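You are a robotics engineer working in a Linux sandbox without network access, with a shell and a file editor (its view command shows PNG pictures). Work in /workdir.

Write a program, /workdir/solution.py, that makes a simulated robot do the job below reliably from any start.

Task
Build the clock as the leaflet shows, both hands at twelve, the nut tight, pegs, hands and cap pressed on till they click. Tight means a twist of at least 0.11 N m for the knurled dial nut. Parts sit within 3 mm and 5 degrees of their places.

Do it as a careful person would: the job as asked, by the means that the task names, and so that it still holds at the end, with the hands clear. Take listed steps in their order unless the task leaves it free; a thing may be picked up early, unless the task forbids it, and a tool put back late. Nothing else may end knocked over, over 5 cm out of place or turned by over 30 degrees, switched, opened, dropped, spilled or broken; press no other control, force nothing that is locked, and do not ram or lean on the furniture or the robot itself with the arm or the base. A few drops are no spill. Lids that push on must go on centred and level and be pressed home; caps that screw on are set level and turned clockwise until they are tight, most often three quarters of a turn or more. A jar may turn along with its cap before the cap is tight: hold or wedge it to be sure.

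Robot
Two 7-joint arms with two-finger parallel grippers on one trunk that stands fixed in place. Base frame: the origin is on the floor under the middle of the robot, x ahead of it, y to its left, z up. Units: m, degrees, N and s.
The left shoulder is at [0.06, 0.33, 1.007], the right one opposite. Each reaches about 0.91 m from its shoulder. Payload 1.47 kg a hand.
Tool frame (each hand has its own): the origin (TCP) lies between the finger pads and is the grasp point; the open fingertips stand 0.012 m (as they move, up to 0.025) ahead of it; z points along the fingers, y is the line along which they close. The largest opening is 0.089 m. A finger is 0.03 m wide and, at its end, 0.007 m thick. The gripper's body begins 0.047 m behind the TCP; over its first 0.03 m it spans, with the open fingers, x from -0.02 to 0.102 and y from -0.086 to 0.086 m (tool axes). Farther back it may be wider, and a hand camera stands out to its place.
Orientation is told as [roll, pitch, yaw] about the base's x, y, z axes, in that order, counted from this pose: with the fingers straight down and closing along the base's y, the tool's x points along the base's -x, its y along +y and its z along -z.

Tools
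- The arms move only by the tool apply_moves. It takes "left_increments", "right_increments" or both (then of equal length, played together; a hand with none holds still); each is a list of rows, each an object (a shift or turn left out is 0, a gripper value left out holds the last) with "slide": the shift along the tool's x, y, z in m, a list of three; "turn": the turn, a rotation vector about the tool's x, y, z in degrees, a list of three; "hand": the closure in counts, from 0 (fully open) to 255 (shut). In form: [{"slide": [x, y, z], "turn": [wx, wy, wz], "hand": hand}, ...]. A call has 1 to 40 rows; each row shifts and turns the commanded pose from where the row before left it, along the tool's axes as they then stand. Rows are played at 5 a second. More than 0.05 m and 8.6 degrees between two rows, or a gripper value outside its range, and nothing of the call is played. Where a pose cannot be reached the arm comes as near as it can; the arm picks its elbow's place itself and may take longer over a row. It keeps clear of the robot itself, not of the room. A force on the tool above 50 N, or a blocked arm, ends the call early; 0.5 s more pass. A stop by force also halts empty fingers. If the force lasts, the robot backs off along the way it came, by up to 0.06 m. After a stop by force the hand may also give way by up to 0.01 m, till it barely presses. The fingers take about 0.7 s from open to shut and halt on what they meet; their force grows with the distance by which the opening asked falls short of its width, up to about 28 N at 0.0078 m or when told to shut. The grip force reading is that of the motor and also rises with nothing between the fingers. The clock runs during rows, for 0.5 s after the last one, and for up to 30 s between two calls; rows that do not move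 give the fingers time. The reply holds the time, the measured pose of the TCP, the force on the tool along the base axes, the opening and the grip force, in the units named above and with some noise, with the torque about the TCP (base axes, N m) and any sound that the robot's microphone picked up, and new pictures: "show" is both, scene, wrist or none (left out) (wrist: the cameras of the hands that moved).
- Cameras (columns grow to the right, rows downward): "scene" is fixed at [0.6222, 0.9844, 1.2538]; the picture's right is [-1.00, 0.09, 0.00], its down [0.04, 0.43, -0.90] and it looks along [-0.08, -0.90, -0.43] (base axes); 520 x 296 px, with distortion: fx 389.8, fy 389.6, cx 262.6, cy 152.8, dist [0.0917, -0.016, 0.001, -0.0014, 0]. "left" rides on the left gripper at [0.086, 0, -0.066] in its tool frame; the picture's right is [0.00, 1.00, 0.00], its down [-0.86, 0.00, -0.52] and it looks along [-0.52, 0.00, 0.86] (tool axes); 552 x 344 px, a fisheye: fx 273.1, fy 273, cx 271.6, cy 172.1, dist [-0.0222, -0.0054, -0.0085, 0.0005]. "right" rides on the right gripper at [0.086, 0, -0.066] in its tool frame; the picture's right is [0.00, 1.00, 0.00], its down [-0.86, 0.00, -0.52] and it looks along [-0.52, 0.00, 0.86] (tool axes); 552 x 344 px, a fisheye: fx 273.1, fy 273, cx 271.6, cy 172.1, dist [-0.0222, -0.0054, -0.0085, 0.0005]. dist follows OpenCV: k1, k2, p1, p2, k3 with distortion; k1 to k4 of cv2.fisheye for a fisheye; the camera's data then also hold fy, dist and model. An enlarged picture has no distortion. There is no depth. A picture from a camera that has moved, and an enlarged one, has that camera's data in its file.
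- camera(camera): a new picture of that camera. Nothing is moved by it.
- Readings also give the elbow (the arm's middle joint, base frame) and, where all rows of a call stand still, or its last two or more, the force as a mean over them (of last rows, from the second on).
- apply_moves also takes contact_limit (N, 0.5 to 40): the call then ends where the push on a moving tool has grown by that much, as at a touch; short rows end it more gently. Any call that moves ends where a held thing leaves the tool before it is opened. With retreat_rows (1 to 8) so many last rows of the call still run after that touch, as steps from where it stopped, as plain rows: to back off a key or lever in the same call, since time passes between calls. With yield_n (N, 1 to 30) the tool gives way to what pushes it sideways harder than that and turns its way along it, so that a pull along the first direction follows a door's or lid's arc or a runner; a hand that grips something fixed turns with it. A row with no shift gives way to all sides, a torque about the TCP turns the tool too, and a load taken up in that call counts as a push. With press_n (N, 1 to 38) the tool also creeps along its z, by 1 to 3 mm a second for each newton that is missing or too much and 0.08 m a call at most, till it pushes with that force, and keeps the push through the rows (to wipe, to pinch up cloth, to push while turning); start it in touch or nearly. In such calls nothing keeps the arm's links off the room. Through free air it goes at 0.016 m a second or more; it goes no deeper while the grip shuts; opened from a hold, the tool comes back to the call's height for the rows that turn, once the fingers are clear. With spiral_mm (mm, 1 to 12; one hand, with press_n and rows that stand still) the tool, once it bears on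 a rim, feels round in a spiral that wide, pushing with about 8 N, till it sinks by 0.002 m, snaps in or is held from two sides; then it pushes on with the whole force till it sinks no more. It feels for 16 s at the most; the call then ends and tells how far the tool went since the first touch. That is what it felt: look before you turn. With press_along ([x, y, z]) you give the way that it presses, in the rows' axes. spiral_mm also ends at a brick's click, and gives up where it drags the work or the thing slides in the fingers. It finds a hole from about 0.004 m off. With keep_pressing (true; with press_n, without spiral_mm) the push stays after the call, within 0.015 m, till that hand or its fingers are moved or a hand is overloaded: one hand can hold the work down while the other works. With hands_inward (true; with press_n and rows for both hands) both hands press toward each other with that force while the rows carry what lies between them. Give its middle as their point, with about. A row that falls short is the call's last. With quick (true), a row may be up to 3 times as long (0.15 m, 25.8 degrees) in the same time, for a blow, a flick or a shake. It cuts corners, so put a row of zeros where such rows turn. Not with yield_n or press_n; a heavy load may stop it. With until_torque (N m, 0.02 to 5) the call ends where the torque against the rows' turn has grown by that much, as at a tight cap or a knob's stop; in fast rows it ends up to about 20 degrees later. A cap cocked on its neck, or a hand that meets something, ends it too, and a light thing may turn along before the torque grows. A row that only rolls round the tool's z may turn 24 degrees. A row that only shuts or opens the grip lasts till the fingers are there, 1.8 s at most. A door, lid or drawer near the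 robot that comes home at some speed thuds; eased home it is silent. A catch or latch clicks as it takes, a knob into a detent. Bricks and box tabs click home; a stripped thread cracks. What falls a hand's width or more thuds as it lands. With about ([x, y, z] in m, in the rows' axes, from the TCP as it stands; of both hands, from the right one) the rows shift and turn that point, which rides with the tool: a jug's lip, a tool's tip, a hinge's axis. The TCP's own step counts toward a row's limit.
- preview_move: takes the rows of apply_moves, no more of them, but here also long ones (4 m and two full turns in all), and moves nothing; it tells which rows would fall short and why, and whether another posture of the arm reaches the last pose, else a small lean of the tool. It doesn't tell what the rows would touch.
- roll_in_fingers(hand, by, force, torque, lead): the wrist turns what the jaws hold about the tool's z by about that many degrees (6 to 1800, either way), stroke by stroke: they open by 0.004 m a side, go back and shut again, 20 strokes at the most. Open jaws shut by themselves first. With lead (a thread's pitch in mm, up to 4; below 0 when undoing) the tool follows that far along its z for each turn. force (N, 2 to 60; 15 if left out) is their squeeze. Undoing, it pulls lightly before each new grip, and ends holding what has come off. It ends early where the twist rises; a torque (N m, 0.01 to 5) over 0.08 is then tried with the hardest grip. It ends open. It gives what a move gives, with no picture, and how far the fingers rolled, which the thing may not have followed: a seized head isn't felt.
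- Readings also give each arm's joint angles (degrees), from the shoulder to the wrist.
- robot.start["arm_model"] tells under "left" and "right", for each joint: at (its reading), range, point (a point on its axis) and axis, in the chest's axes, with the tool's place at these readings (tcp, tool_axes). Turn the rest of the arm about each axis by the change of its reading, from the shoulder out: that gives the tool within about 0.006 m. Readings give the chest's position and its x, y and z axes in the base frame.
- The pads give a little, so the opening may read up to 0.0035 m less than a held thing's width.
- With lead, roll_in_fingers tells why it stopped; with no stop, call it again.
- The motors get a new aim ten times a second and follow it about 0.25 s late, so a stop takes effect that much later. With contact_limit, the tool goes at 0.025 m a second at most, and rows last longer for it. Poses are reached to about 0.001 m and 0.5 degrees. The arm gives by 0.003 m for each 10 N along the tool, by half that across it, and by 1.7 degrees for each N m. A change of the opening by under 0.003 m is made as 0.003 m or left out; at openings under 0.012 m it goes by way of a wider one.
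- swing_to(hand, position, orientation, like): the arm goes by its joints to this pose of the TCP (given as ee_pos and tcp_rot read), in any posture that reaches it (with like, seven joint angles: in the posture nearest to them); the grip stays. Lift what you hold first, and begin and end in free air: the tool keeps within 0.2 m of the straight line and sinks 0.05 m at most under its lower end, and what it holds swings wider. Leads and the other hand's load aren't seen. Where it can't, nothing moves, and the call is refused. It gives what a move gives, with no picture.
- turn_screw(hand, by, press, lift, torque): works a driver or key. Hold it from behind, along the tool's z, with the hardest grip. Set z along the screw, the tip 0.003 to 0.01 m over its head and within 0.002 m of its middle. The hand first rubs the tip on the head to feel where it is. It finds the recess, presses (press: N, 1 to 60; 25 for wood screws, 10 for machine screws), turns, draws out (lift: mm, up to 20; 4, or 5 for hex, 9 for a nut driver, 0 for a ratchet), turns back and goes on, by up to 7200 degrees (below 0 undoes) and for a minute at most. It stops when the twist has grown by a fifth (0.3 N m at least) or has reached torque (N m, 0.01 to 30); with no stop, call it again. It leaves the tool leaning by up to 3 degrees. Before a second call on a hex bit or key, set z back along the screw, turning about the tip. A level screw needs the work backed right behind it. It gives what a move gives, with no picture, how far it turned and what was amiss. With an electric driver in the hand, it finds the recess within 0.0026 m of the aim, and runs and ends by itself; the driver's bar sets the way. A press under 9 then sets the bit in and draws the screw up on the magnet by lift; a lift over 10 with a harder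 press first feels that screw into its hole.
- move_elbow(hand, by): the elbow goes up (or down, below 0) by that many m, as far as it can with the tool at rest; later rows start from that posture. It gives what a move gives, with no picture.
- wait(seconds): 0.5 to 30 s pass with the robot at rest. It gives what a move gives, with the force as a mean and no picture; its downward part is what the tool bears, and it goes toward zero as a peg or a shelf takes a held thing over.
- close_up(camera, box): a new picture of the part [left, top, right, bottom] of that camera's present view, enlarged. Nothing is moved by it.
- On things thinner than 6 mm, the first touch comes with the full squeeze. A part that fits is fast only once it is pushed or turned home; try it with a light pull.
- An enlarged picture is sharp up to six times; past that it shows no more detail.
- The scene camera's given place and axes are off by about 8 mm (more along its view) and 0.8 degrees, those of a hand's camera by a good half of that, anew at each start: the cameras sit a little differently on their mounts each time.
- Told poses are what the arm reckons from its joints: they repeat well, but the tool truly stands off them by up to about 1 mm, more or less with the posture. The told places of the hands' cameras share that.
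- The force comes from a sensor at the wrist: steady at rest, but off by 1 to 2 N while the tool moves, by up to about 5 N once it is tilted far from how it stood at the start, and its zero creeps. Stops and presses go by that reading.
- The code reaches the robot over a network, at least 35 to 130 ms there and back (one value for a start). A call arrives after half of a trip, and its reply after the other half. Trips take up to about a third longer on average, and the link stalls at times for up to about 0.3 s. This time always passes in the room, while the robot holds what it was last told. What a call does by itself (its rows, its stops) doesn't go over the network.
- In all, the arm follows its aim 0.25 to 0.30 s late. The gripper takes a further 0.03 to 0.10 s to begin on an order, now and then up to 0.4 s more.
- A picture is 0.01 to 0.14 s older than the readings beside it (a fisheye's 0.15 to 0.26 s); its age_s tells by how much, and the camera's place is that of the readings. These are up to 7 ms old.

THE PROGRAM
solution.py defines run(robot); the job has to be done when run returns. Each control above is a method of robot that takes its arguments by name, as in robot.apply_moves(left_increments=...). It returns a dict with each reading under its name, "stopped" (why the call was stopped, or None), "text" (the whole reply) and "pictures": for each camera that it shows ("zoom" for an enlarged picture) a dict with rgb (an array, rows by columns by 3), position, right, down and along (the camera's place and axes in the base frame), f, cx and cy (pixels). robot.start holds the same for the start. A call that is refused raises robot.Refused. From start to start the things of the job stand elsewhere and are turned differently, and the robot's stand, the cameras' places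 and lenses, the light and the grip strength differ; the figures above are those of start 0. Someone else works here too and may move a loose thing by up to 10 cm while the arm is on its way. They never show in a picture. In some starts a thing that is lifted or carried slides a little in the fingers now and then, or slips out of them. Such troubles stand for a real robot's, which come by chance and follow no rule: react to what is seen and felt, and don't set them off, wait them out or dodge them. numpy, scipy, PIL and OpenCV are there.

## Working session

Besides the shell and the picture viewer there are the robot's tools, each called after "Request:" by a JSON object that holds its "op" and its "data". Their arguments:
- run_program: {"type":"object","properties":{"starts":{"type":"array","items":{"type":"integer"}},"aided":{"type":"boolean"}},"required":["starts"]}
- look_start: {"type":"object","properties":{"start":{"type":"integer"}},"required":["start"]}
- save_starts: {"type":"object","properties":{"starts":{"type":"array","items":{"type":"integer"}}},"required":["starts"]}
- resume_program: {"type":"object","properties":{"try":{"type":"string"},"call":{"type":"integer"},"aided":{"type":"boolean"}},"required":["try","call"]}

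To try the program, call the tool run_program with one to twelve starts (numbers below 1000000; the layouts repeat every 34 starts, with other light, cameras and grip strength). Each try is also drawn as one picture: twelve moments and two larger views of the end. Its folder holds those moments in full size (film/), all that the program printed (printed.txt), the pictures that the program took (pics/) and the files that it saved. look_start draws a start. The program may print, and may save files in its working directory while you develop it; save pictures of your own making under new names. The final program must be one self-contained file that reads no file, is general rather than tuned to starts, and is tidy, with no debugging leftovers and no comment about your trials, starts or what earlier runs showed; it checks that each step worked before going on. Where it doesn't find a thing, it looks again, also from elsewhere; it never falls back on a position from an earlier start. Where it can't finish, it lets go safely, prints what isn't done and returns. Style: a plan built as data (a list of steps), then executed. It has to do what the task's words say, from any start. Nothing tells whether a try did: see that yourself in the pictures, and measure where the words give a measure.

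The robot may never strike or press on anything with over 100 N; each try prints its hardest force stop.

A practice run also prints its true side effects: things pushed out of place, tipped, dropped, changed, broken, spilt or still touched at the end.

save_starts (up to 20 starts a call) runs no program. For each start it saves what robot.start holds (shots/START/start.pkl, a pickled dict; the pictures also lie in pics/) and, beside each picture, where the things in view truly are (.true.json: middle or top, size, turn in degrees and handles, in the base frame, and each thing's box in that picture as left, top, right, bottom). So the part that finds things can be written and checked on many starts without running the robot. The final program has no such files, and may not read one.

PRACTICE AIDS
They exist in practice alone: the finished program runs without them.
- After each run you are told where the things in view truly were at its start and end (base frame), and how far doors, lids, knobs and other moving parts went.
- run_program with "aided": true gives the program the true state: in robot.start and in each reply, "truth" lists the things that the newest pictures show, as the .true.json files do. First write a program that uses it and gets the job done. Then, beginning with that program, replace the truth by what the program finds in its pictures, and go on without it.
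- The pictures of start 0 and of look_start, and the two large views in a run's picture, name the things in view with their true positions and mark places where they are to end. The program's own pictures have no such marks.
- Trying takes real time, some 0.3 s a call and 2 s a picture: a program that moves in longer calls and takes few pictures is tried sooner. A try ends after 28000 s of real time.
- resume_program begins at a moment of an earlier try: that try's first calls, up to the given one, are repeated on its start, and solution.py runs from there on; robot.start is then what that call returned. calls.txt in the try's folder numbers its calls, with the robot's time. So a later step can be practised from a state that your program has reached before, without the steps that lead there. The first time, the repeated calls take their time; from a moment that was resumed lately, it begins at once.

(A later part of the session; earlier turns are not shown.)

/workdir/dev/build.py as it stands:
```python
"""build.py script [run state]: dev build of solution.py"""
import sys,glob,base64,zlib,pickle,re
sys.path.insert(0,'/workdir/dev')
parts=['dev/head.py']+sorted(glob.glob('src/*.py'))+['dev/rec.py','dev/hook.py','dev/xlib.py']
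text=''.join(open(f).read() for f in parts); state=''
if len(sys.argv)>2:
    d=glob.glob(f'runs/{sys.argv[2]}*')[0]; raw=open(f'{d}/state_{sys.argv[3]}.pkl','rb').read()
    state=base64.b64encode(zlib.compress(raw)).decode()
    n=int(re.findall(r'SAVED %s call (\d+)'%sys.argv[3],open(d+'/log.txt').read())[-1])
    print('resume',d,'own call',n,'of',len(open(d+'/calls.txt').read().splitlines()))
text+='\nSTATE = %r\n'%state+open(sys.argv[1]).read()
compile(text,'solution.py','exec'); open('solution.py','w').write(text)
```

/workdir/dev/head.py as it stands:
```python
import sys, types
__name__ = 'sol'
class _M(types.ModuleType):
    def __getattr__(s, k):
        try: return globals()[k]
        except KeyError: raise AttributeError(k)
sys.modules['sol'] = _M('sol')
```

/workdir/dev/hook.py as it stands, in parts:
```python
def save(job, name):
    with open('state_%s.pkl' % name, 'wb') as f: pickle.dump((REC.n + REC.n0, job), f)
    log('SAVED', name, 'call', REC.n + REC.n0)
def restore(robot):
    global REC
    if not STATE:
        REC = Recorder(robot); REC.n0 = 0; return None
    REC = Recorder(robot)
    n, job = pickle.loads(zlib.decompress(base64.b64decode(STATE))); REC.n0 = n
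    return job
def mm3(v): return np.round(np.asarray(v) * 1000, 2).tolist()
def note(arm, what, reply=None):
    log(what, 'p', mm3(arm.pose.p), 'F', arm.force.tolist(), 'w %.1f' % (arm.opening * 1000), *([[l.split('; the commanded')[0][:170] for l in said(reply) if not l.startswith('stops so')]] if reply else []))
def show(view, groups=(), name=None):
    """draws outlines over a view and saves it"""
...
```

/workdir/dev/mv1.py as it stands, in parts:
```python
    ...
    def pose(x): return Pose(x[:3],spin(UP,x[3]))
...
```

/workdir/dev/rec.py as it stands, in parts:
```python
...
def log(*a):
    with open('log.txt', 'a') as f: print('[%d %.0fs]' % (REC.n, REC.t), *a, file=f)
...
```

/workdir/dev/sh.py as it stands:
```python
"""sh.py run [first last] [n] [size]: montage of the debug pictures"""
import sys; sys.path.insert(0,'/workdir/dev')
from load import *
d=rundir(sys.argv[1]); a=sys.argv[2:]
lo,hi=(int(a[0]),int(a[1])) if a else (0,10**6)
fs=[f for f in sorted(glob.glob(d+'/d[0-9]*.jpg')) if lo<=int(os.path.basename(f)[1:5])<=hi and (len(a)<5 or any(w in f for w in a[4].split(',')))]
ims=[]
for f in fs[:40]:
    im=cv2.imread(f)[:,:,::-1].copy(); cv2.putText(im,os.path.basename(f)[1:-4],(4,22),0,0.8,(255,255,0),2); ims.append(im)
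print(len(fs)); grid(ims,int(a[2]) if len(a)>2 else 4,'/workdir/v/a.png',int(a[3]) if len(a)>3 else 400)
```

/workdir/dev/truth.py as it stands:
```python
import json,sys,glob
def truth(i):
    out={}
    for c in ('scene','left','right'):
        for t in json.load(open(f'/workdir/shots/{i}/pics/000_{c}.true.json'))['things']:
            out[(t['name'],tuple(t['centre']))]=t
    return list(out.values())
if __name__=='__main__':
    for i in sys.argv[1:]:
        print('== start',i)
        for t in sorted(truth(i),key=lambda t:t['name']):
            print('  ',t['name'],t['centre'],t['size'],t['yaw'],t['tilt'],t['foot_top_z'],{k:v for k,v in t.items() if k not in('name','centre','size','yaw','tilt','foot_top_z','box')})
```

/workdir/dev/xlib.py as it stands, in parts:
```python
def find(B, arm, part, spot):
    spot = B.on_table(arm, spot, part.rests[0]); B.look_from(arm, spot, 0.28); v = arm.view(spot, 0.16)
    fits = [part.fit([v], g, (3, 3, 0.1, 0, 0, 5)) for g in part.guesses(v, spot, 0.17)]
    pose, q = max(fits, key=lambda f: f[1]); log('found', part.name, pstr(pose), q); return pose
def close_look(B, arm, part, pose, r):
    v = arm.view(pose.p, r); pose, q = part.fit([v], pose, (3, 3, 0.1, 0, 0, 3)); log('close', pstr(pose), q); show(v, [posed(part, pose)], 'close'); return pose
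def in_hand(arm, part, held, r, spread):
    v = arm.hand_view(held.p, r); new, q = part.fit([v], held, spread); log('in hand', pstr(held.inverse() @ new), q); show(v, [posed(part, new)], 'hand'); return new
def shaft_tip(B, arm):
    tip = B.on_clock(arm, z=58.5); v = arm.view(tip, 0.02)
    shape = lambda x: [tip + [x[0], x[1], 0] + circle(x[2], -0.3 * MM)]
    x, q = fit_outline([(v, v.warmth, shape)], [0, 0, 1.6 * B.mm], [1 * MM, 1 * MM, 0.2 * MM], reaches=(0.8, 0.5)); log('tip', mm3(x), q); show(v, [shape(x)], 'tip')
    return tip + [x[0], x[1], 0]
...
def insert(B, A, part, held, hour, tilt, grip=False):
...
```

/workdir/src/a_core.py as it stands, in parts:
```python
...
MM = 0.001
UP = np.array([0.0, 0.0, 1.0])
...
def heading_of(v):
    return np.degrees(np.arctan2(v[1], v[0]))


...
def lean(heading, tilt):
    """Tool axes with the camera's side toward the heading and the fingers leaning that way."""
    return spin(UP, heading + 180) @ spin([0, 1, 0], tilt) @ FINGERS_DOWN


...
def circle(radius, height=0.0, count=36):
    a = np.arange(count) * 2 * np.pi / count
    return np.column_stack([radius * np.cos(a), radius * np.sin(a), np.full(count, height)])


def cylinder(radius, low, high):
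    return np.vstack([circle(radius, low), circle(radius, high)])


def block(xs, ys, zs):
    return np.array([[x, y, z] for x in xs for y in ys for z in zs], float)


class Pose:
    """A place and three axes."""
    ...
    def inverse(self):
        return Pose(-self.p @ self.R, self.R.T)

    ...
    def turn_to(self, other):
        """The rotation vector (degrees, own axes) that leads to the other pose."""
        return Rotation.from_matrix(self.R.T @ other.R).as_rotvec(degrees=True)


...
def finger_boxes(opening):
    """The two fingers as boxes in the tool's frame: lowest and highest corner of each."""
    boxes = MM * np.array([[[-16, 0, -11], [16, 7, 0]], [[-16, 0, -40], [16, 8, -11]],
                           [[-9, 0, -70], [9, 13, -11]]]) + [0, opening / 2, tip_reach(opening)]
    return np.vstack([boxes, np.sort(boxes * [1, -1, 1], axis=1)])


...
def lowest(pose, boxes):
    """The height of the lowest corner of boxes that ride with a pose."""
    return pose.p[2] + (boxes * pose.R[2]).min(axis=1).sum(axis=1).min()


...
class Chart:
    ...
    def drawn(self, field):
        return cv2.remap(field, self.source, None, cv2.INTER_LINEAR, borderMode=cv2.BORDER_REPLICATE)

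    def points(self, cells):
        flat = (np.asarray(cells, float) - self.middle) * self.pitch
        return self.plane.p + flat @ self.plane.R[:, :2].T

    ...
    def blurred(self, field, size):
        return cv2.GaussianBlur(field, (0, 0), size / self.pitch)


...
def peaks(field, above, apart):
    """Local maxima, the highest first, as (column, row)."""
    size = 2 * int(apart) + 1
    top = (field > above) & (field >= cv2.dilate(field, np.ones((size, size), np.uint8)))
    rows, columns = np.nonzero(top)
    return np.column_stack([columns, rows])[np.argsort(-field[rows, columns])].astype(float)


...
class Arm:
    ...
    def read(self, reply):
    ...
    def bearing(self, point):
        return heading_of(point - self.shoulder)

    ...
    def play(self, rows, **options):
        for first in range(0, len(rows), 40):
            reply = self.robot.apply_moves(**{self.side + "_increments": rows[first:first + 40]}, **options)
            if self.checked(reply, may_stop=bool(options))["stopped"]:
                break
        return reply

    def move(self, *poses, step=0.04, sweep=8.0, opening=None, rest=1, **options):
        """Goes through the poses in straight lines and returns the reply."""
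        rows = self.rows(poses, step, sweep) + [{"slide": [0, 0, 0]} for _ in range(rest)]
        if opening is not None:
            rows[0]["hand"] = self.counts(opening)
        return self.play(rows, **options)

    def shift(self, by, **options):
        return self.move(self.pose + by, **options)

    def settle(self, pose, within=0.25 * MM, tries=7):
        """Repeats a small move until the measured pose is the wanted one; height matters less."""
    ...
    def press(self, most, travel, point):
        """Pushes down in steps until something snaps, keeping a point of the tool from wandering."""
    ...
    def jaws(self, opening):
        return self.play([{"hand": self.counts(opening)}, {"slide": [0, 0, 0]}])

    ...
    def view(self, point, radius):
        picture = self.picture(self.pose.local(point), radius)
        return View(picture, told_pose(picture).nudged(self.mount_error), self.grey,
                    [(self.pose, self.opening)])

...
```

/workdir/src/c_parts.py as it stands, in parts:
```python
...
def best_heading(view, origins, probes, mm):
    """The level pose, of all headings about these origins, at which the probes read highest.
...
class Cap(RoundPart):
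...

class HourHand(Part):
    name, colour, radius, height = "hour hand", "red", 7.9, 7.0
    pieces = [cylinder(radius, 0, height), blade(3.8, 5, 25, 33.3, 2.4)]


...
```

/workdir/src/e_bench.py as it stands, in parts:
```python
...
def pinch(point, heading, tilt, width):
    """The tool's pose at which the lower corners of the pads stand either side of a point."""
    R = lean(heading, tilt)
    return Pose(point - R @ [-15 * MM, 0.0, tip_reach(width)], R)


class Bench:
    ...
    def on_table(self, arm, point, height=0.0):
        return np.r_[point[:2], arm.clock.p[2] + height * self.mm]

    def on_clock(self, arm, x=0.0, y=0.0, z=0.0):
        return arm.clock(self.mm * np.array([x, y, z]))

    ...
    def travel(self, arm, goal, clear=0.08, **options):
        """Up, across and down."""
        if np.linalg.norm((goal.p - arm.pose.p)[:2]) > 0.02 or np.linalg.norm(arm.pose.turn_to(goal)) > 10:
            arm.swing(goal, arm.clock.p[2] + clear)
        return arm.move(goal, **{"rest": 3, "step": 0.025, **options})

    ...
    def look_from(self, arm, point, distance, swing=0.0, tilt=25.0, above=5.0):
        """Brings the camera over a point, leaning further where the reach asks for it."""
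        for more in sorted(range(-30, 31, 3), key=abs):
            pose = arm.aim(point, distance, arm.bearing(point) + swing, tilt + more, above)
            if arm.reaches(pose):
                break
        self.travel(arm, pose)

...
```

View /workdir/v/a.png

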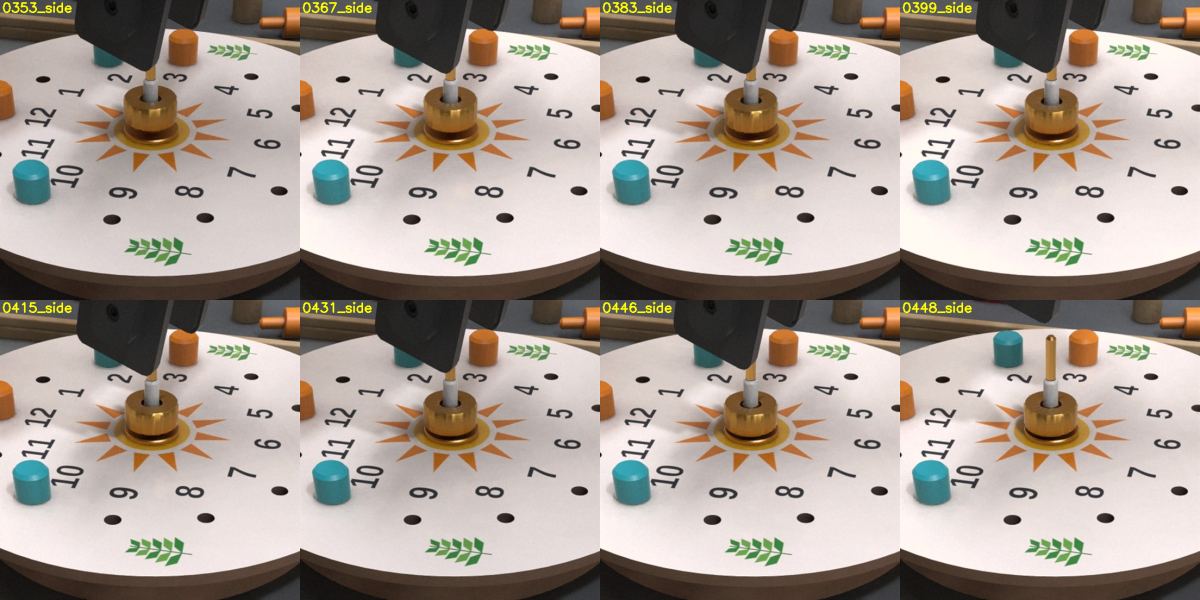

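```bash
cd /workdir && cat > dev/x12.py <<'E'
def run(robot):
    B = restore(robot); L, R = B.left, B.right; u = B.mm; shaft = B.shaft; tilt = 8; h = R.bearing(shaft); w = 19.2 * u
    side = lambda: show(L.view(B.on_clock(L, z=42), 0.03), [], 'side')
    def grip(turn, z):
        Rg = lean(h + turn, tilt); P = Pose(B.on_table(R, shaft, z), Rg)
        return P + (P.p[2] - lowest(P, finger_boxes(w))) * UP
    z = 30
    R.move(grip(60, 62), step=0.01); R.settle(grip(60, 45), 0.4 * MM, 3)
    for n in range(12):
        R.move(grip(60, z), step=0.004); R.settle(grip(60, z), 0.3 * MM, 3); f0, m0 = R.force, R.moment; log('m0', m0)
        r = R.jaws(0); z0 = R.pose.p[2]; R0 = R.pose
        axis = R.pose.R.T @ UP
        for k in range(3):
            r = R.play([{'turn': (-4 * axis).tolist()} for _ in range(10)], until_torque=0.15, press_n=10, press_along=(-axis).tolist()); note(R, 'turn', r); log(R.moment, 'dz', mm3(R.pose.p - R0.p), round(R0.turn_to(R.pose) @ axis))
            if r['stopped'] or R.moment[2] - m0[2] > 0.17: break
        end = r['stopped'] or R.moment[2] - m0[2] > 0.17
        if end: R.read(robot.wait(seconds=1)); log('wait', R.moment, R.force); REC.n += 1
        R.jaws(0.03)
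        R.move(grip(-60, 60), step=0.01); side()
        if end: break
    R.move(grip(-40, 70), step=0.01); side(); save(B, 'nut')
E
python dev/build.py dev/x12.py 029 nut
```

```text
resume runs/029_start11 own call 448 of 448
```

Request:
{"op": "resume_program", "data": {"try": "029_start11", "call": 448}}

```text
start 11: the program ran to its end; ended at 742 s after 67 calls; force stops 0; side effects: none; picture: runs/030_start11/film.png
truly, at the start (base frame, m): clock case middle [0.701, 0.008, 0.754], turned -87.0 degrees; clock movement middle [0.563, 0.239, 0.771], turned -85.0 degrees; printed clock dial middle [0.704, 0.333, 0.781], turned -85.0 degrees; rubber washer middle [0.544, 0.331, 0.753], turned -85.0 degrees; brass washer middle [0.538, 0.407, 0.753], turned -85.0 degrees; teal hour peg middle [0.541, -0.273, 0.75], turned 146.0 degrees; teal hour peg middle [0.567, -0.334, 0.757], turned -87.0 degrees; orange hour peg middle [0.621, -0.28, 0.757], turned -87.0 degrees; teal hour peg middle [0.599, -0.121, 0.743], turned 114.0 degrees; teal hour peg middle [0.488, -0.191, 0.743], turned 68.0 degrees; orange hour peg middle [0.651, -0.156, 0.75], turned 35.0 degrees; teal hour peg middle [0.616, -0.215, 0.75], turned 15.0 degrees; teal hour peg middle [0.604, -0.336, 0.75], turned -100.0 degrees; orange hour peg middle [0.727, -0.344, 0.75], turned 14.0 degrees; teal hour peg middle [0.675, -0.226, 0.757], turned -87.0 degrees; teal hour peg middle [0.654, -0.296, 0.75], turned -2.0 degrees
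truly, at the end (base frame, m): clock case middle [0.7, 0.009, 0.754], turned -88.0 degrees; clock movement middle [0.687, 0.009, 0.773], turned -87.0 degrees; printed clock dial middle [0.68, 0.008, 0.764], turned -87.0 degrees; brass washer middle [0.68, 0.008, 0.767], turned -128.0 degrees; teal hour peg middle [0.541, -0.275, 0.75], turned -92.0 degrees; teal hour peg middle [0.716, -0.048, 0.765], turned -63.0 degrees; orange hour peg middle [0.746, 0.011, 0.765], turned -67.0 degrees; teal hour peg middle [0.599, -0.121, 0.743], turned 114.0 degrees; teal hour peg middle [0.488, -0.191, 0.743], turned 68.0 degrees; orange hour peg middle [0.651, -0.156, 0.75], turned 93.0 degrees; teal hour peg middle [0.617, -0.214, 0.75], turned 63.0 degrees; teal hour peg middle [0.604, -0.336, 0.75], turned 152.0 degrees; orange hour peg middle [0.726, -0.345, 0.75], turned -118.0 degrees; teal hour peg middle [0.711, 0.066, 0.765], turned -66.0 degrees; teal hour peg middle [0.653, -0.298, 0.75], turned -137.0 degrees; orange hour peg middle [0.683, -0.058, 0.765], turned -77.0 degrees
```

```bash
cd /workdir && cut -c1-210 runs/030_start11/log.txt | grep -v "turn p.*\[\]$" | head -70; python dev/sh.py 030 0 9999 4 300; wc -l runs/030_start11/calls.txt
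```

```text
[6 635s] m0 [ 0.13  0.   -0.01]
[8 639s] [0.02 0.1  0.01] dz [1.2, 0.2, -0.4] -40
[9 642s] [0.09 0.05 0.03] dz [1.9, -0.6, -0.9] -80
[10 644s] [-0.03  0.1   0.02] dz [2.0, -1.4, -1.1] -120
[17 654s] m0 [ 0.04  0.04 -0.01]
[19 658s] [0.06 0.12 0.01] dz [0.8, 0.4, -0.6] -40
[20 661s] [-0.06  0.09  0.01] dz [1.1, 0.7, -1.1] -80
[21 663s] [0.09 0.04 0.02] dz [1.2, 0.5, -1.6] -120
[28 674s] m0 [ 0.09  0.01 -0.01]
[30 677s] [0.11 0.08 0.01] dz [1.3, -0.1, -0.3] -40
[31 680s] [0.08 0.06 0.03] dz [2.0, -0.1, -1.4] -80
[32 682s] [0.08 0.16 0.03] dz [1.7, -1.1, -1.9] -120
[37 691s] m0 [0.1  0.06 0.  ]
[39 694s] [0.01 0.06 0.01] dz [0.8, 0.1, -0.5] -40
[40 697s] [0.02 0.09 0.03] dz [0.9, 0.1, -1.0] -80
[41 700s] [-0.02  0.11  0.02] dz [1.2, -0.1, -1.6] -120
[47 709s] m0 [ 0.1   0.02 -0.01]
[49 712s] [0.05 0.07 0.01] dz [0.9, 0.3, -0.4] -40
[50 715s] [0.08 0.08 0.02] dz [0.9, 0.3, -0.8] -80
[51 718s] [-0.04  0.13  0.03] dz [1.1, 0.1, -1.1] -119
[57 727s] m0 [ 0.11 -0.01  0.  ]
[59 730s] [0.1  0.05 0.04] dz [0.9, 0.3, -0.5] -40
[60 733s] [-0.01  0.14  0.04] dz [0.9, 0.1, -0.9] -80
[61 736s] turn p [681.2, 8.2, 796.3] F [0.1, -1.1, 0.9] w 20.9 ['stopped in row 7 (right hand): the torque grew by the amount asked']
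[61 736s] [ 0.1   0.05 -0.06] dz [1.0, -0.4, -1.3] -106
[61 736s] wait [ 0.06  0.1  -0.05] [-0.1 -1.2  0.4]
[67 742s] SAVED nut call 515
7
515 runs/030_start11/calls.txt
```

View /workdir/v/a.png

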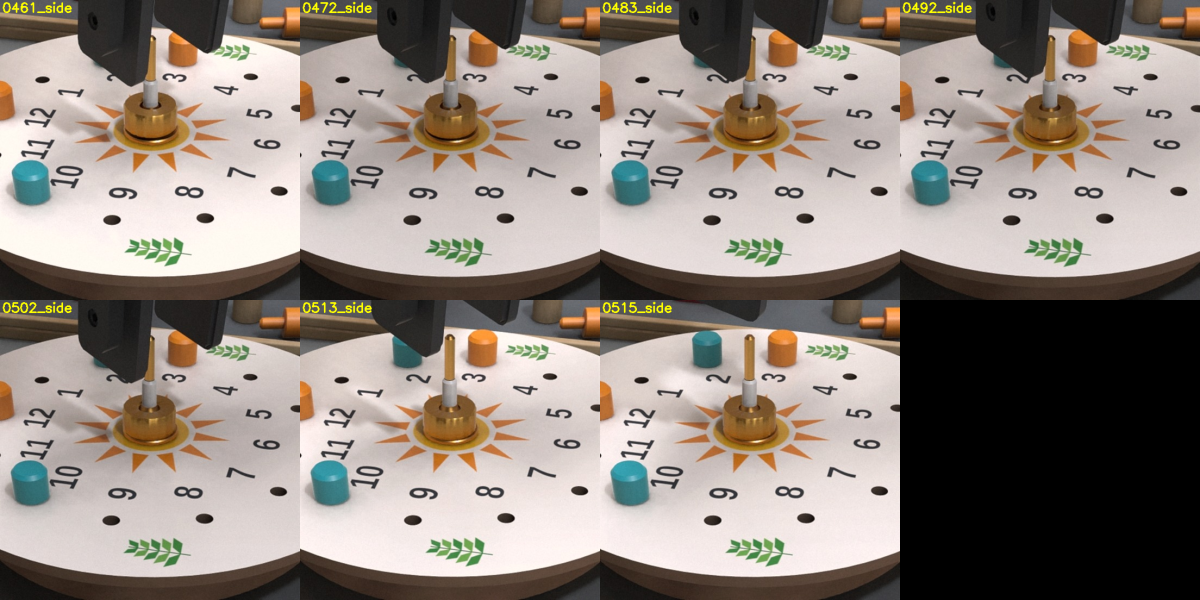

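```bash
cd /workdir && cat > dev/x13.py <<'E'
def run(robot):
    B = restore(robot); L, R = B.left, B.right; u = B.mm; shaft = B.shaft; tilt = 8; h = R.bearing(shaft); w = 19.2 * u
    side = lambda: show(L.view(B.on_clock(L, z=42), 0.03), [], 'side')
    def grip(turn, z):
        Rg = lean(h + turn, tilt); P = Pose(B.on_table(R, shaft, z), Rg)
        return P + (P.p[2] - lowest(P, finger_boxes(w))) * UP
    z = 30
    R.move(grip(30, 62), step=0.01); R.settle(grip(30, 45), 0.4 * MM, 3)
    R.move(grip(30, z), step=0.004); R.settle(grip(30, z), 0.3 * MM, 3); f0, m0 = R.force, R.moment; log('m0', m0)
    r = R.jaws(0); R0 = R.pose; axis = R.pose.R.T @ UP
    for k in range(14):
        r = R.play([{'turn': (-1.5 * axis * (k > 0)).tolist()}] + [{'slide': [0, 0, 0]}] * 3, press_n=12, press_along=(-axis).tolist(), keep_pressing=True); note(R, 'turn', r); log(R.moment, 'dz', mm3(R.pose.p - R0.p), round(R0.turn_to(R.pose) @ axis, 1))
        if r['stopped'] or R.moment[2] - m0[2] > 0.25: break
    R.jaws(0.03); note(R, 'open')
    R.move(grip(0, 70), step=0.01); side()
    for name, spot in (('hour', [0.76, -0.177]), ('minute', [0.773, -0.238]), ('cap', [0.80, -0.371])):
        spot = B.on_table(R, spot, 8); B.look_from(R, spot, 0.18); show(R.view(spot, 0.05), [], name)
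E
python dev/build.py dev/x13.py 030 nut
```

```text
resume runs/030_start11 own call 515 of 515
```

Request:
{"op": "resume_program", "data": {"try": "030_start11", "call": 515}}

```text
start 11: the program ran to its end; ended at 790 s after 37 calls; force stops 0; side effects: none; picture: runs/031_start11/film.png
truly, at the start (base frame, m): clock case middle [0.701, 0.008, 0.754], turned -87.0 degrees; clock movement middle [0.563, 0.239, 0.771], turned -85.0 degrees; printed clock dial middle [0.704, 0.333, 0.781], turned -85.0 degrees; rubber washer middle [0.544, 0.331, 0.753], turned -85.0 degrees; brass washer middle [0.538, 0.407, 0.753], turned -85.0 degrees; teal hour peg middle [0.541, -0.273, 0.75], turned 146.0 degrees; teal hour peg middle [0.567, -0.334, 0.757], turned -87.0 degrees; orange hour peg middle [0.621, -0.28, 0.757], turned -87.0 degrees; teal hour peg middle [0.599, -0.121, 0.743], turned 114.0 degrees; teal hour peg middle [0.488, -0.191, 0.743], turned 68.0 degrees; orange hour peg middle [0.651, -0.156, 0.75], turned 35.0 degrees; teal hour peg middle [0.616, -0.215, 0.75], turned 15.0 degrees; teal hour peg middle [0.604, -0.336, 0.75], turned -100.0 degrees; orange hour peg middle [0.727, -0.344, 0.75], turned 14.0 degrees; teal hour peg middle [0.675, -0.226, 0.757], turned -87.0 degrees; teal hour peg middle [0.654, -0.296, 0.75], turned -2.0 degrees
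truly, at the end (base frame, m): clock case middle [0.701, 0.009, 0.754], turned -88.0 degrees; clock movement middle [0.688, 0.009, 0.773], turned -88.0 degrees; printed clock dial middle [0.681, 0.008, 0.764], turned -88.0 degrees; brass washer middle [0.681, 0.009, 0.767], turned -129.0 degrees; teal hour peg middle [0.541, -0.275, 0.75], turned -92.0 degrees; teal hour peg middle [0.716, -0.047, 0.765], turned -63.0 degrees; orange hour peg middle [0.747, 0.011, 0.765], turned -67.0 degrees; teal hour peg middle [0.599, -0.121, 0.743], turned 114.0 degrees; teal hour peg middle [0.488, -0.191, 0.743], turned 68.0 degrees; orange hour peg middle [0.651, -0.156, 0.75], turned 93.0 degrees; teal hour peg middle [0.617, -0.214, 0.75], turned 63.0 degrees; teal hour peg middle [0.604, -0.336, 0.75], turned 152.0 degrees; orange hour peg middle [0.726, -0.345, 0.75], turned -118.0 degrees; teal hour peg middle [0.712, 0.067, 0.765], turned -66.0 degrees; teal hour peg middle [0.653, -0.298, 0.75], turned -137.0 degrees; orange hour peg middle [0.683, -0.057, 0.765], turned -77.0 degrees
```

```bash
cd /workdir && cut -c1-250 runs/031_start11/log.txt | head -40; python dev/sh.py 031 0 9999 4 400
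```

```text
[7 751s] m0 [0.08 0.04 0.  ]
[9 754s] turn p [680.9, 7.6, 797.3] F [-5.0, -5.4, 12.1] w 20.9 []
[9 754s] [-0.02  0.21 -0.04] dz [0.2, 0.1, 0.0] -0.0
[10 756s] turn p [680.9, 7.8, 797.2] F [-5.4, -5.3, 11.9] w 20.5 []
[10 756s] [-0.03  0.08  0.05] dz [0.2, 0.3, -0.1] -0.9
[11 757s] turn p [680.9, 8.2, 796.8] F [-5.4, -4.5, 11.4] w 20.5 []
[11 757s] [-0.03  0.07  0.1 ] dz [0.2, 0.7, -0.5] -2.6
[12 758s] turn p [681.1, 8.3, 796.6] F [-5.6, -5.3, 11.9] w 20.9 []
[12 758s] [-0.04  0.09  0.13] dz [0.4, 0.8, -0.7] -3.9
[13 760s] turn p [681.2, 8.6, 796.2] F [-3.2, -3.7, 11.0] w 20.9 []
[13 760s] [0.   0.07 0.08] dz [0.5, 1.1, -1.1] -5.8
[14 761s] turn p [681.2, 8.7, 796.1] F [-3.0, -4.0, 11.5] w 20.9 []
[14 761s] [-0.04  0.1   0.15] dz [0.5, 1.2, -1.2] -7.0
[15 762s] turn p [681.3, 8.8, 795.9] F [-3.4, -3.9, 11.4] w 20.9 []
[15 762s] [0.06 0.11 0.12] dz [0.6, 1.3, -1.4] -8.9
[16 764s] turn p [681.4, 8.8, 795.9] F [-3.7, -3.5, 11.3] w 20.9 []
[16 764s] [0.   0.07 0.13] dz [0.7, 1.3, -1.4] -10.1
[17 765s] turn p [681.5, 9.0, 795.7] F [-4.3, -3.9, 12.8] w 20.9 []
[17 765s] [0.   0.06 0.17] dz [0.8, 1.5, -1.6] -11.6
[18 767s] turn p [681.7, 9.0, 795.5] F [-3.1, -3.4, 11.6] w 20.9 []
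[18 767s] [-0.07  0.04  0.18] dz [1.0, 1.5, -1.8] -13.0
[19 768s] turn p [681.7, 9.2, 795.3] F [-4.2, -4.5, 12.6] w 20.9 []
[19 768s] [-0.02  0.07  0.19] dz [1.0, 1.7, -2.0] -14.7
[20 769s] turn p [681.8, 9.1, 795.1] F [-3.3, -3.9, 11.1] w 21.2 []
[20 769s] [-0.01  0.05  0.16] dz [1.1, 1.6, -2.2] -15.9
[21 771s] turn p [681.8, 9.1, 794.9] F [-4.8, -4.6, 12.5] w 21.2 []
[21 771s] [0.01 0.1  0.16] dz [1.1, 1.6, -2.4] -17.5
[22 772s] turn p [681.9, 9.2, 794.8] F [-2.4, -2.8, 11.5] w 21.2 []
[22 772s] [0.01 0.09 0.18] dz [1.2, 1.7, -2.5] -18.7
[23 773s] open p [682.2, 9.3, 793.2] F [-0.3, -1.8, 9.1] w 31.0
4
```

View /workdir/v/a.png

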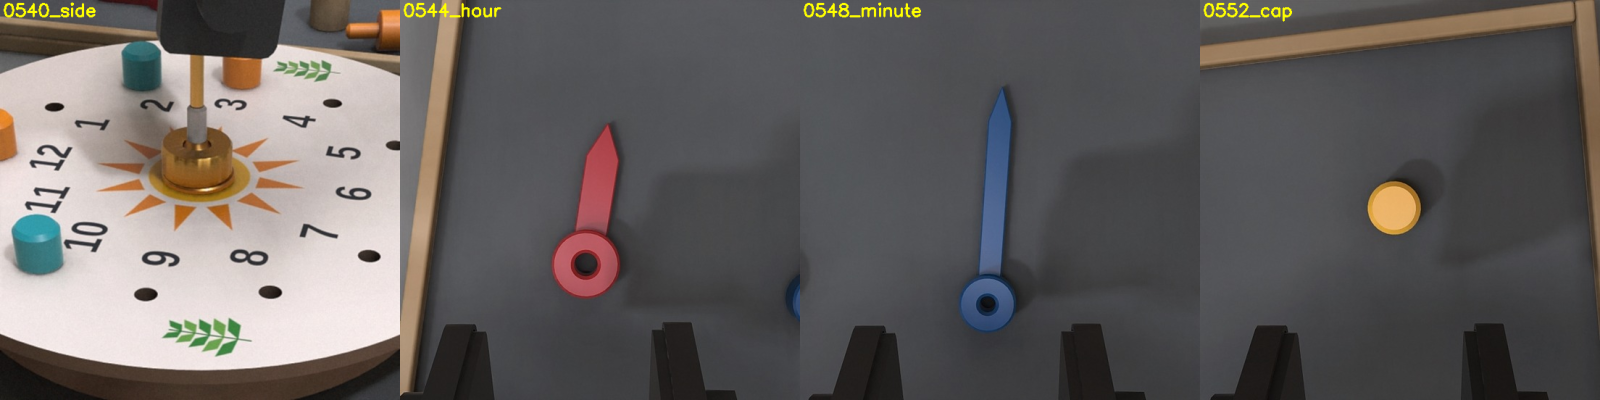

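```bash
cd /workdir && python - <<'E'
s=open('src/c_parts.py').read()
i=s.index('class HourHand')
s=s[:i]+'''class Hand(RoundPart):
    """Its origin is under the hub, and its x runs along the blade."""

    blade = None

    @property
    def pieces(self):
        return [cylinder(self.radius, 0, self.height), self.blade]

    def guesses(self, view, floor, half):
        field, length = self.field(view), self.blade[:, 0].max()
        chart, found = self.chart(view, floor, self.height / 2, half), []
        along = np.linspace(12, length - 8, 6)
        probes = [(field, circle(self.radius - 2, self.height / 2, 8), 1), (field, block(along, (0,), (1,)), 1),
                  (field, block(along[2:], (-8, 8), (1,)), -1), (field, circle(self.radius + 4, 3, 8)[1:], -1)]
        for cell in peaks(chart.blurred(chart.drawn(field), 4 * MM) * chart.valid, 0.25, 0.012 / chart.pitch)[:6]:
            origins = chart.points(cell) + MM * block((-3, 0, 3), (-3, 0, 3), (0,))
            pose, score = best_heading(view, origins, probes, self.mm)
            found += [pose] * int(score > 0.7)
        return found


class HourHand(Hand):
    name, colour, radius, height, blade = "hour hand", "red", 7.9, 7.0, blade(3.8, 5, 25, 33.3, 2.4)


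class MinuteHand(Hand):
    name, colour, radius, height, blade = "minute hand", "blue", 6.75, 6.3, blade(2.9, 5, 43, 51, 1.5)
'''
open('src/c_parts.py','w').write(s)
E
cat > dev/x14.py <<'E'
def run(robot):
    B = restore(robot); L, R = B.left, B.right; u = B.mm; shaft = B.shaft; A = R
    side = lambda: show(L.view(B.on_clock(L, z=48), 0.03), [], 'side')
    for part, spot, z in ((HourHand(u), [0.76, -0.177], 37), (MinuteHand(u), [0.773, -0.238], 45), (Cap(u), [0.80, -0.371], 51)):
        pose = find(B, A, part, spot); tilt = 32; w = part.width * u
        h = lambda pose: heading_of(pose.R[:, 0])
        grasp = lambda pose: pinch(pose.p + 1.2 * MM * UP - 1.0 * MM * pose.R[:, 0], h(pose), tilt, w)
        B.travel(A, grasp(pose) + 0.03 * UP, opening=w + 0.009); pose = close_look(B, A, part, pose, 0.06)
        r = A.move(grasp(pose) + 0.012 * UP, grasp(pose), step=0.004, contact_limit=4); note(A, 'down', r)
        r = A.jaws(0); held = A.pose.inverse() @ pose; assert A.opening > 0.005
        A.shift(0.016 * UP, step=0.004); A.shift(0.04 * UP, step=0.015, rest=3); held.p[1] = 0
        held = in_hand(A, part, held, 0.06, (1, 1, 0.3, 0.5, 3, 3))
        goal = lambda z: Pose(B.on_table(A, shaft, z), A.clock.R) @ held.inverse()
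        B.travel(A, goal(66) + 0.018 * A.clock.R[:, 1] * 0 + -0.018 * A.clock.R[:, 0] + 0.009 * A.clock.R[:, 1], clear=0.09)
        shaft = shaft_tip(B, A); A.move(goal(63), step=0.01); A.settle(goal(61), 0.25 * MM, 5); side()
        r = A.move(goal(z), step=0.0015, contact_limit=2); note(A, 'thread', r); log(mm3(A.pose.p - goal(z).p)); side()
        done = A.press(22, 0.012, held.p); log('done', done, mm3(A.pose.p - goal(z).p)); side()
        A.jaws(w + 0.008); A.shift(0.04 * UP, step=0.02); side()
        save(B, part.name[:3])
        if not done: break
E
python dev/build.py dev/x14.py 030 nut
```

```text
resume runs/030_start11 own call 515 of 515
```

Request:
{"op": "resume_program", "data": {"try": "030_start11", "call": 515}}

```text
start 11: the program ran to its end; ended at 858 s after 102 calls; force stops 0; side effects: none; picture: runs/032_start11/film.png
truly, at the start (base frame, m): clock case middle [0.701, 0.008, 0.754], turned -87.0 degrees; clock movement middle [0.563, 0.239, 0.771], turned -85.0 degrees; printed clock dial middle [0.704, 0.333, 0.781], turned -85.0 degrees; rubber washer middle [0.544, 0.331, 0.753], turned -85.0 degrees; brass washer middle [0.538, 0.407, 0.753], turned -85.0 degrees; teal hour peg middle [0.541, -0.273, 0.75], turned 146.0 degrees; teal hour peg middle [0.567, -0.334, 0.757], turned -87.0 degrees; orange hour peg middle [0.621, -0.28, 0.757], turned -87.0 degrees; teal hour peg middle [0.599, -0.121, 0.743], turned 114.0 degrees; teal hour peg middle [0.488, -0.191, 0.743], turned 68.0 degrees; orange hour peg middle [0.651, -0.156, 0.75], turned 35.0 degrees; teal hour peg middle [0.616, -0.215, 0.75], turned 15.0 degrees; teal hour peg middle [0.604, -0.336, 0.75], turned -100.0 degrees; orange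 hour peg middle [0.727, -0.344, 0.75], turned 14.0 degrees; teal hour peg middle [0.675, -0.226, 0.757], turned -87.0 degrees; teal hour peg middle [0.654, -0.296, 0.75], turned -2.0 degrees
truly, at the end (base frame, m): clock case middle [0.694, 0.006, 0.754], turned -88.0 degrees; clock movement middle [0.68, 0.006, 0.773], turned -87.0 degrees; printed clock dial middle [0.674, 0.005, 0.764], turned -87.0 degrees; brass washer middle [0.674, 0.005, 0.767], turned -128.0 degrees; teal hour peg middle [0.541, -0.275, 0.75], turned -92.0 degrees; teal hour peg middle [0.71, -0.05, 0.765], turned -63.0 degrees; orange hour peg middle [0.74, 0.008, 0.765], turned -67.0 degrees; teal hour peg middle [0.599, -0.121, 0.743], turned 114.0 degrees; teal hour peg middle [0.488, -0.191, 0.743], turned 68.0 degrees; orange hour peg middle [0.651, -0.156, 0.75], turned 93.0 degrees; teal hour peg middle [0.617, -0.214, 0.75], turned 63.0 degrees; teal hour peg middle [0.604, -0.336, 0.75], turned 152.0 degrees; orange hour peg middle [0.726, -0.345, 0.75], turned -118.0 degrees; teal hour peg middle [0.705, 0.064, 0.765], turned -65.0 degrees; teal hour peg middle [0.653, -0.298, 0.75], turned -137.0 degrees; orange hour peg middle [0.677, -0.06, 0.765], turned -77.0 degrees
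```

```bash
cd /workdir && cut -c1-220 runs/032_start11/log.txt | head -70; python dev/sh.py 032 0 9999 7 260
```

```text
[4 745s] found hour hand ([745.54, -176.22, 743.46], [0.0, -0.0, 1.5]) 0.7051282051282052
[7 749s] close ([745.08, -176.1, 743.47], [-0.0, -0.0, 2.9]) 0.989247311827957
[8 751s] down p [742.6, -176.1, 773.7] F [0.1, -0.6, 0.6] w 25.6 []
[12 756s] in hand ([-0.08, 0.01, 0.03], [-0.1, -0.6, -0.7]) 0.95
[16 760s] tip [0.0, 0.0, 1.75] 0.0
[21 767s] thread p [678.0, 7.5, 816.2] F [0.0, -1.0, 0.3] w 17.3 ['stopped in row 15 (right hand): the force on the tool changed by as much as was asked']
[21 767s] [-1.05, 0.12, 8.21]
[22 767s]    press [0. 0. 0.] [0.0, 0.0, 0.0] False
[23 769s]    press [2.4 1.5 0.9] [0.15, 0.3, -2.09] False
[24 770s]    press [2.4 1.2 1.2] [-1.14, -0.34, -5.79] False
[25 771s]    press [2.5 1.1 5. ] [-1.09, -0.34, -5.88] False
[26 773s]    press [1.6 1.1 8.3] [-1.14, -0.3, -6.07] False
[27 774s]    press [ 0.8  0.9 11.6] [-1.24, -0.54, -7.06] True
[28 775s] done True [-2.45, -0.38, 1.11]
[32 778s] SAVED hou call 547
[36 782s] found minute hand ([748.52, -238.29, 743.46], [-0.0, -0.0, 2.8]) 1.0
[38 784s] close ([748.03, -237.8, 743.46], [-0.0, -0.0, 2.7]) 0.9775280898876404
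[39 787s] down p [746.9, -237.9, 774.1] F [0.2, -1.0, 0.9] w 25.2 []
[43 792s] in hand ([-0.17, 0.09, 0.04], [-0.0, -1.5, -0.5]) 0.9367088607594937
[47 798s] tip [0.0, 0.0, 1.75] 0.0
[53 804s] thread p [681.0, 7.6, 832.0] F [0.1, -0.7, 1.0] w 14.8 ['stopped in row 5 (right hand): the force on the tool changed by as much as was asked']
[53 804s] [0.19, 0.05, 15.08]
[54 804s]    press [0. 0. 0.] [0.0, 0.0, 0.0] False
[55 805s]    press [ 1.5 -0.1  3.1] [-0.64, -0.45, 0.0] False
[56 807s]    press [-0.8 -1.3  7.9] [-0.69, -0.45, 0.0] False
[57 808s]    press [ 0.4 -0.9 10.3] [-0.63, -0.35, 0.01] False
[58 810s]    press [ 0.7 -1.1 14.3] [-0.73, -0.4, 0.01] False
[59 811s]    press [ 1.9 -1.  16.7] [-0.37, -0.3, -0.39] False
[60 812s]    press [1.8 0.8 3.7] [-5.24, -1.15, -16.2] True
[61 813s] done True [-5.81, -1.35, -1.02]
[65 816s] SAVED min call 580
[68 819s] found cap ([800.94, -370.27, 743.45], [0.0, 0.0, 0.1]) 1.0
[71 822s] close ([800.4, -370.04, 743.45], [0.0, 0.0, 0.0]) 0.7448979591836735
[72 825s] down p [798.8, -370.2, 773.8] F [0.1, -0.6, 0.8] w 22.7 []
[76 830s] in hand ([-1.44, 0.25, -0.09], [0.2, 9.3, -0.6]) 0.5970149253731343
[80 835s] tip [-0.26, 0.15, 1.76] 0.5833333333333334
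[88 843s] thread p [676.8, 7.7, 829.2] F [0.7, -0.6, 0.3] w 13.3 ['stopped in row 6 (right hand): the force on the tool changed by as much as was asked']
[88 843s] [0.87, 0.41, 5.99]
[89 843s]    press [0. 0. 0.] [0.0, 0.0, 0.0] False
[90 844s]    press [2.6 0.7 1.3] [0.26, -1.06, -2.17] False
[91 846s]    press [ 3.2 -0.1  5.4] [0.26, -1.12, -2.25] False
[92 847s]    press [5.9 0.5 7.6] [0.27, -1.14, -2.32] False
[93 848s]    press [ 6.1  0.7 11.8] [0.22, -1.05, -2.29] False
[94 850s]    press [ 6.2 -0.3 14.7] [0.23, -0.96, -2.27] False
[95 851s]    press [ 8.3 -0.1 17. ] [-0.26, -0.92, -3.83] False
[96 852s]    press [ 8.2  0.1 20.4] [-0.36, -0.8, -3.9] False
[97 854s]    press [ 7.5 -0.9 23.4] [-0.4, -0.8, -4.27] False
[98 856s] done False [-0.33, -0.79, 1.79]
[102 858s] SAVED cap call 617
21
```

View /workdir/v/a.png

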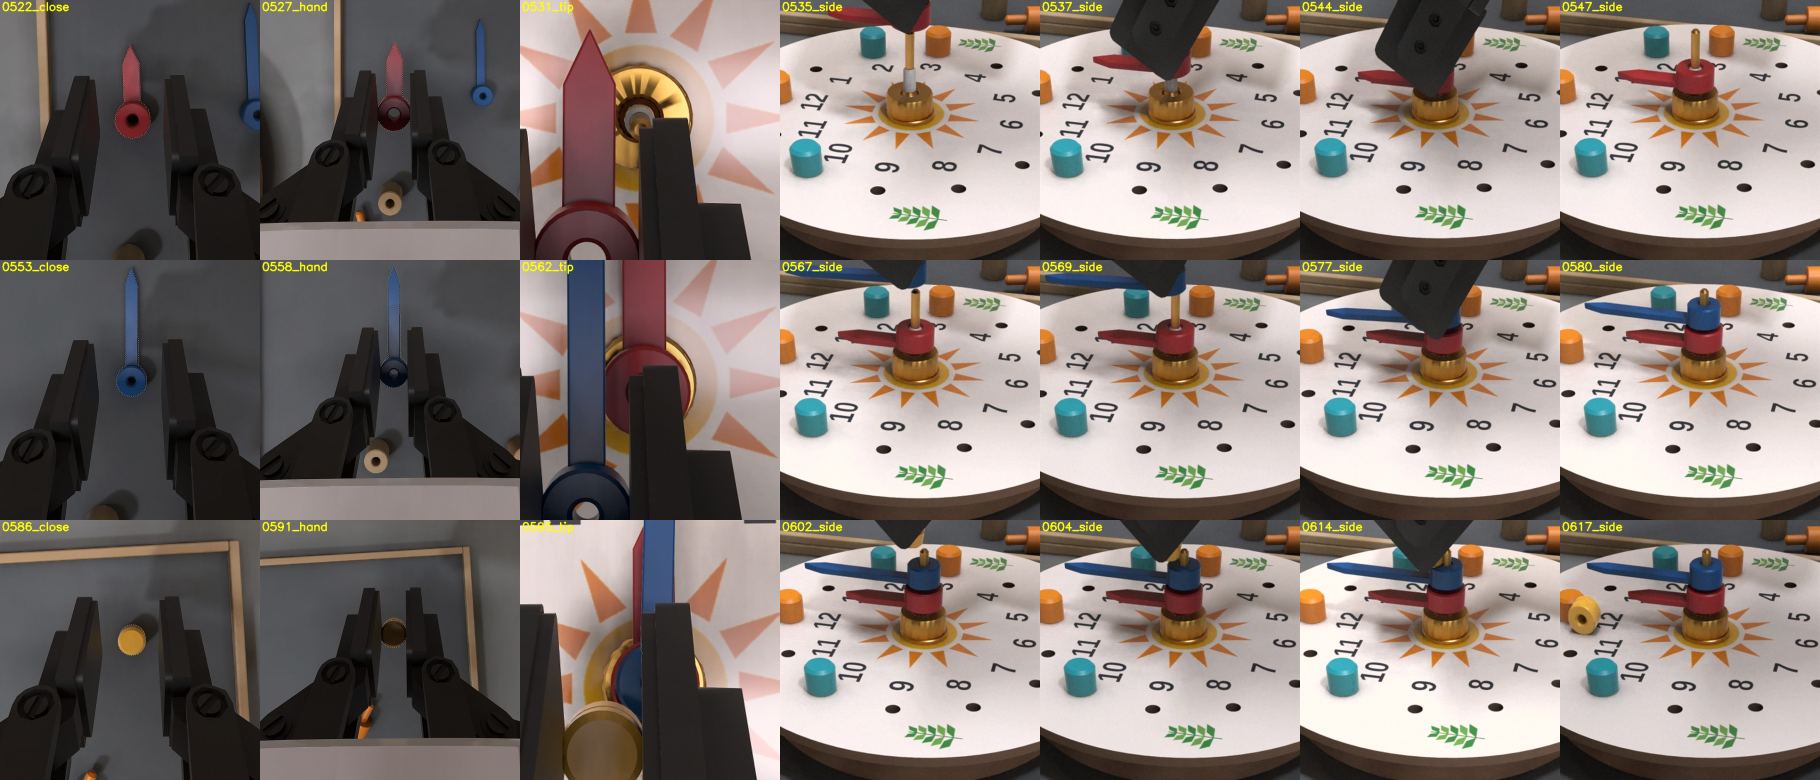

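```bash
cd /workdir && python - <<'E'
import sys; sys.path.insert(0,'dev')
from truth import truth
import numpy as np
for i in list(range(20))+[34,35,42,68,76,110]:
    T=truth(i); c=[t for t in T if t['name']=='clock case'][0]['centre']; c=np.array(c[:2])-[0.02,0]
    s=' '.join('%s(%.0f,%.0f,t%.0f)'%(t['name'].split()[-1][:3]+t['name'][0],1000*(t['centre'][0]-c[0]),1000*(t['centre'][1]-c[1]),t['tilt']) for t in T if any(w in t['name'] for w in('cap','nut','hand')))
    print(i,c.round(3),'L%.3f R%.3f'%(np.hypot(*(c-[.06,.33])),np.hypot(*(c-[.06,-.33]))),s)
print({t['name'] for i in range(20) for t in truth(i)})
E
python - <<'E'
import cv2,glob
print(cv2.imread(sorted(glob.glob('/workdir/runs/032_start11/pics/*zoom*.png'))[-1]).shape)
im=cv2.imread('/workdir/runs/032_start11/d0617_side.jpg'); cv2.imwrite('/workdir/v/a.png',im)
E
```

```text
0 [0.673 0.034] L0.681 R0.713 nutk(101,-413,t0) hans(81,-163,t0)
1 [ 0.624 -0.043] L0.676 R0.633 
2 [0.629 0.151] L0.596 R0.745 
3 [ 0.71  -0.094] L0.776 R0.692 
4 [ 0.73  -0.084] L0.788 R0.714 
5 [ 0.64  -0.092] L0.717 R0.627 
6 [ 0.726 -0.048] L0.766 R0.723 
7 [0.653 0.002] L0.678 R0.680 
8 [ 0.671 -0.024] L0.706 R0.683 
9 [ 0.667 -0.003] L0.692 R0.689 
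10 [ 0.726 -0.105] L0.795 R0.703 
11 [0.681 0.008] L0.700 R0.707 
12 [ 0.652 -0.043] L0.700 R0.658 
13 [ 0.654 -0.027] L0.693 R0.667 
14 [ 0.65  -0.062] L0.708 R0.648 
15 [ 0.701 -0.071] L0.756 R0.691 
16 [ 0.632 -0.013] L0.667 R0.654 
17 [ 0.646 -0.025] L0.685 R0.661 
18 [0.633 0.027] L0.648 R0.675 
19 [0.674 0.119] L0.649 R0.761 
34 [0.673 0.034] L0.681 R0.713 
35 [ 0.624 -0.043] L0.676 R0.633 
42 [ 0.671 -0.024] L0.706 R0.683 
68 [0.673 0.034] L0.681 R0.713 
76 [ 0.671 -0.024] L0.706 R0.683 
110 [ 0.671 -0.024] L0.706 R0.683 
{'clock movement', 'brass washer', 'teal hour peg', 'knurled dial nut', 'orange hour peg', 'printed clock dial', 'clock case', 'short hour hand', 'rubber washer'}
(552, 552, 3)
```

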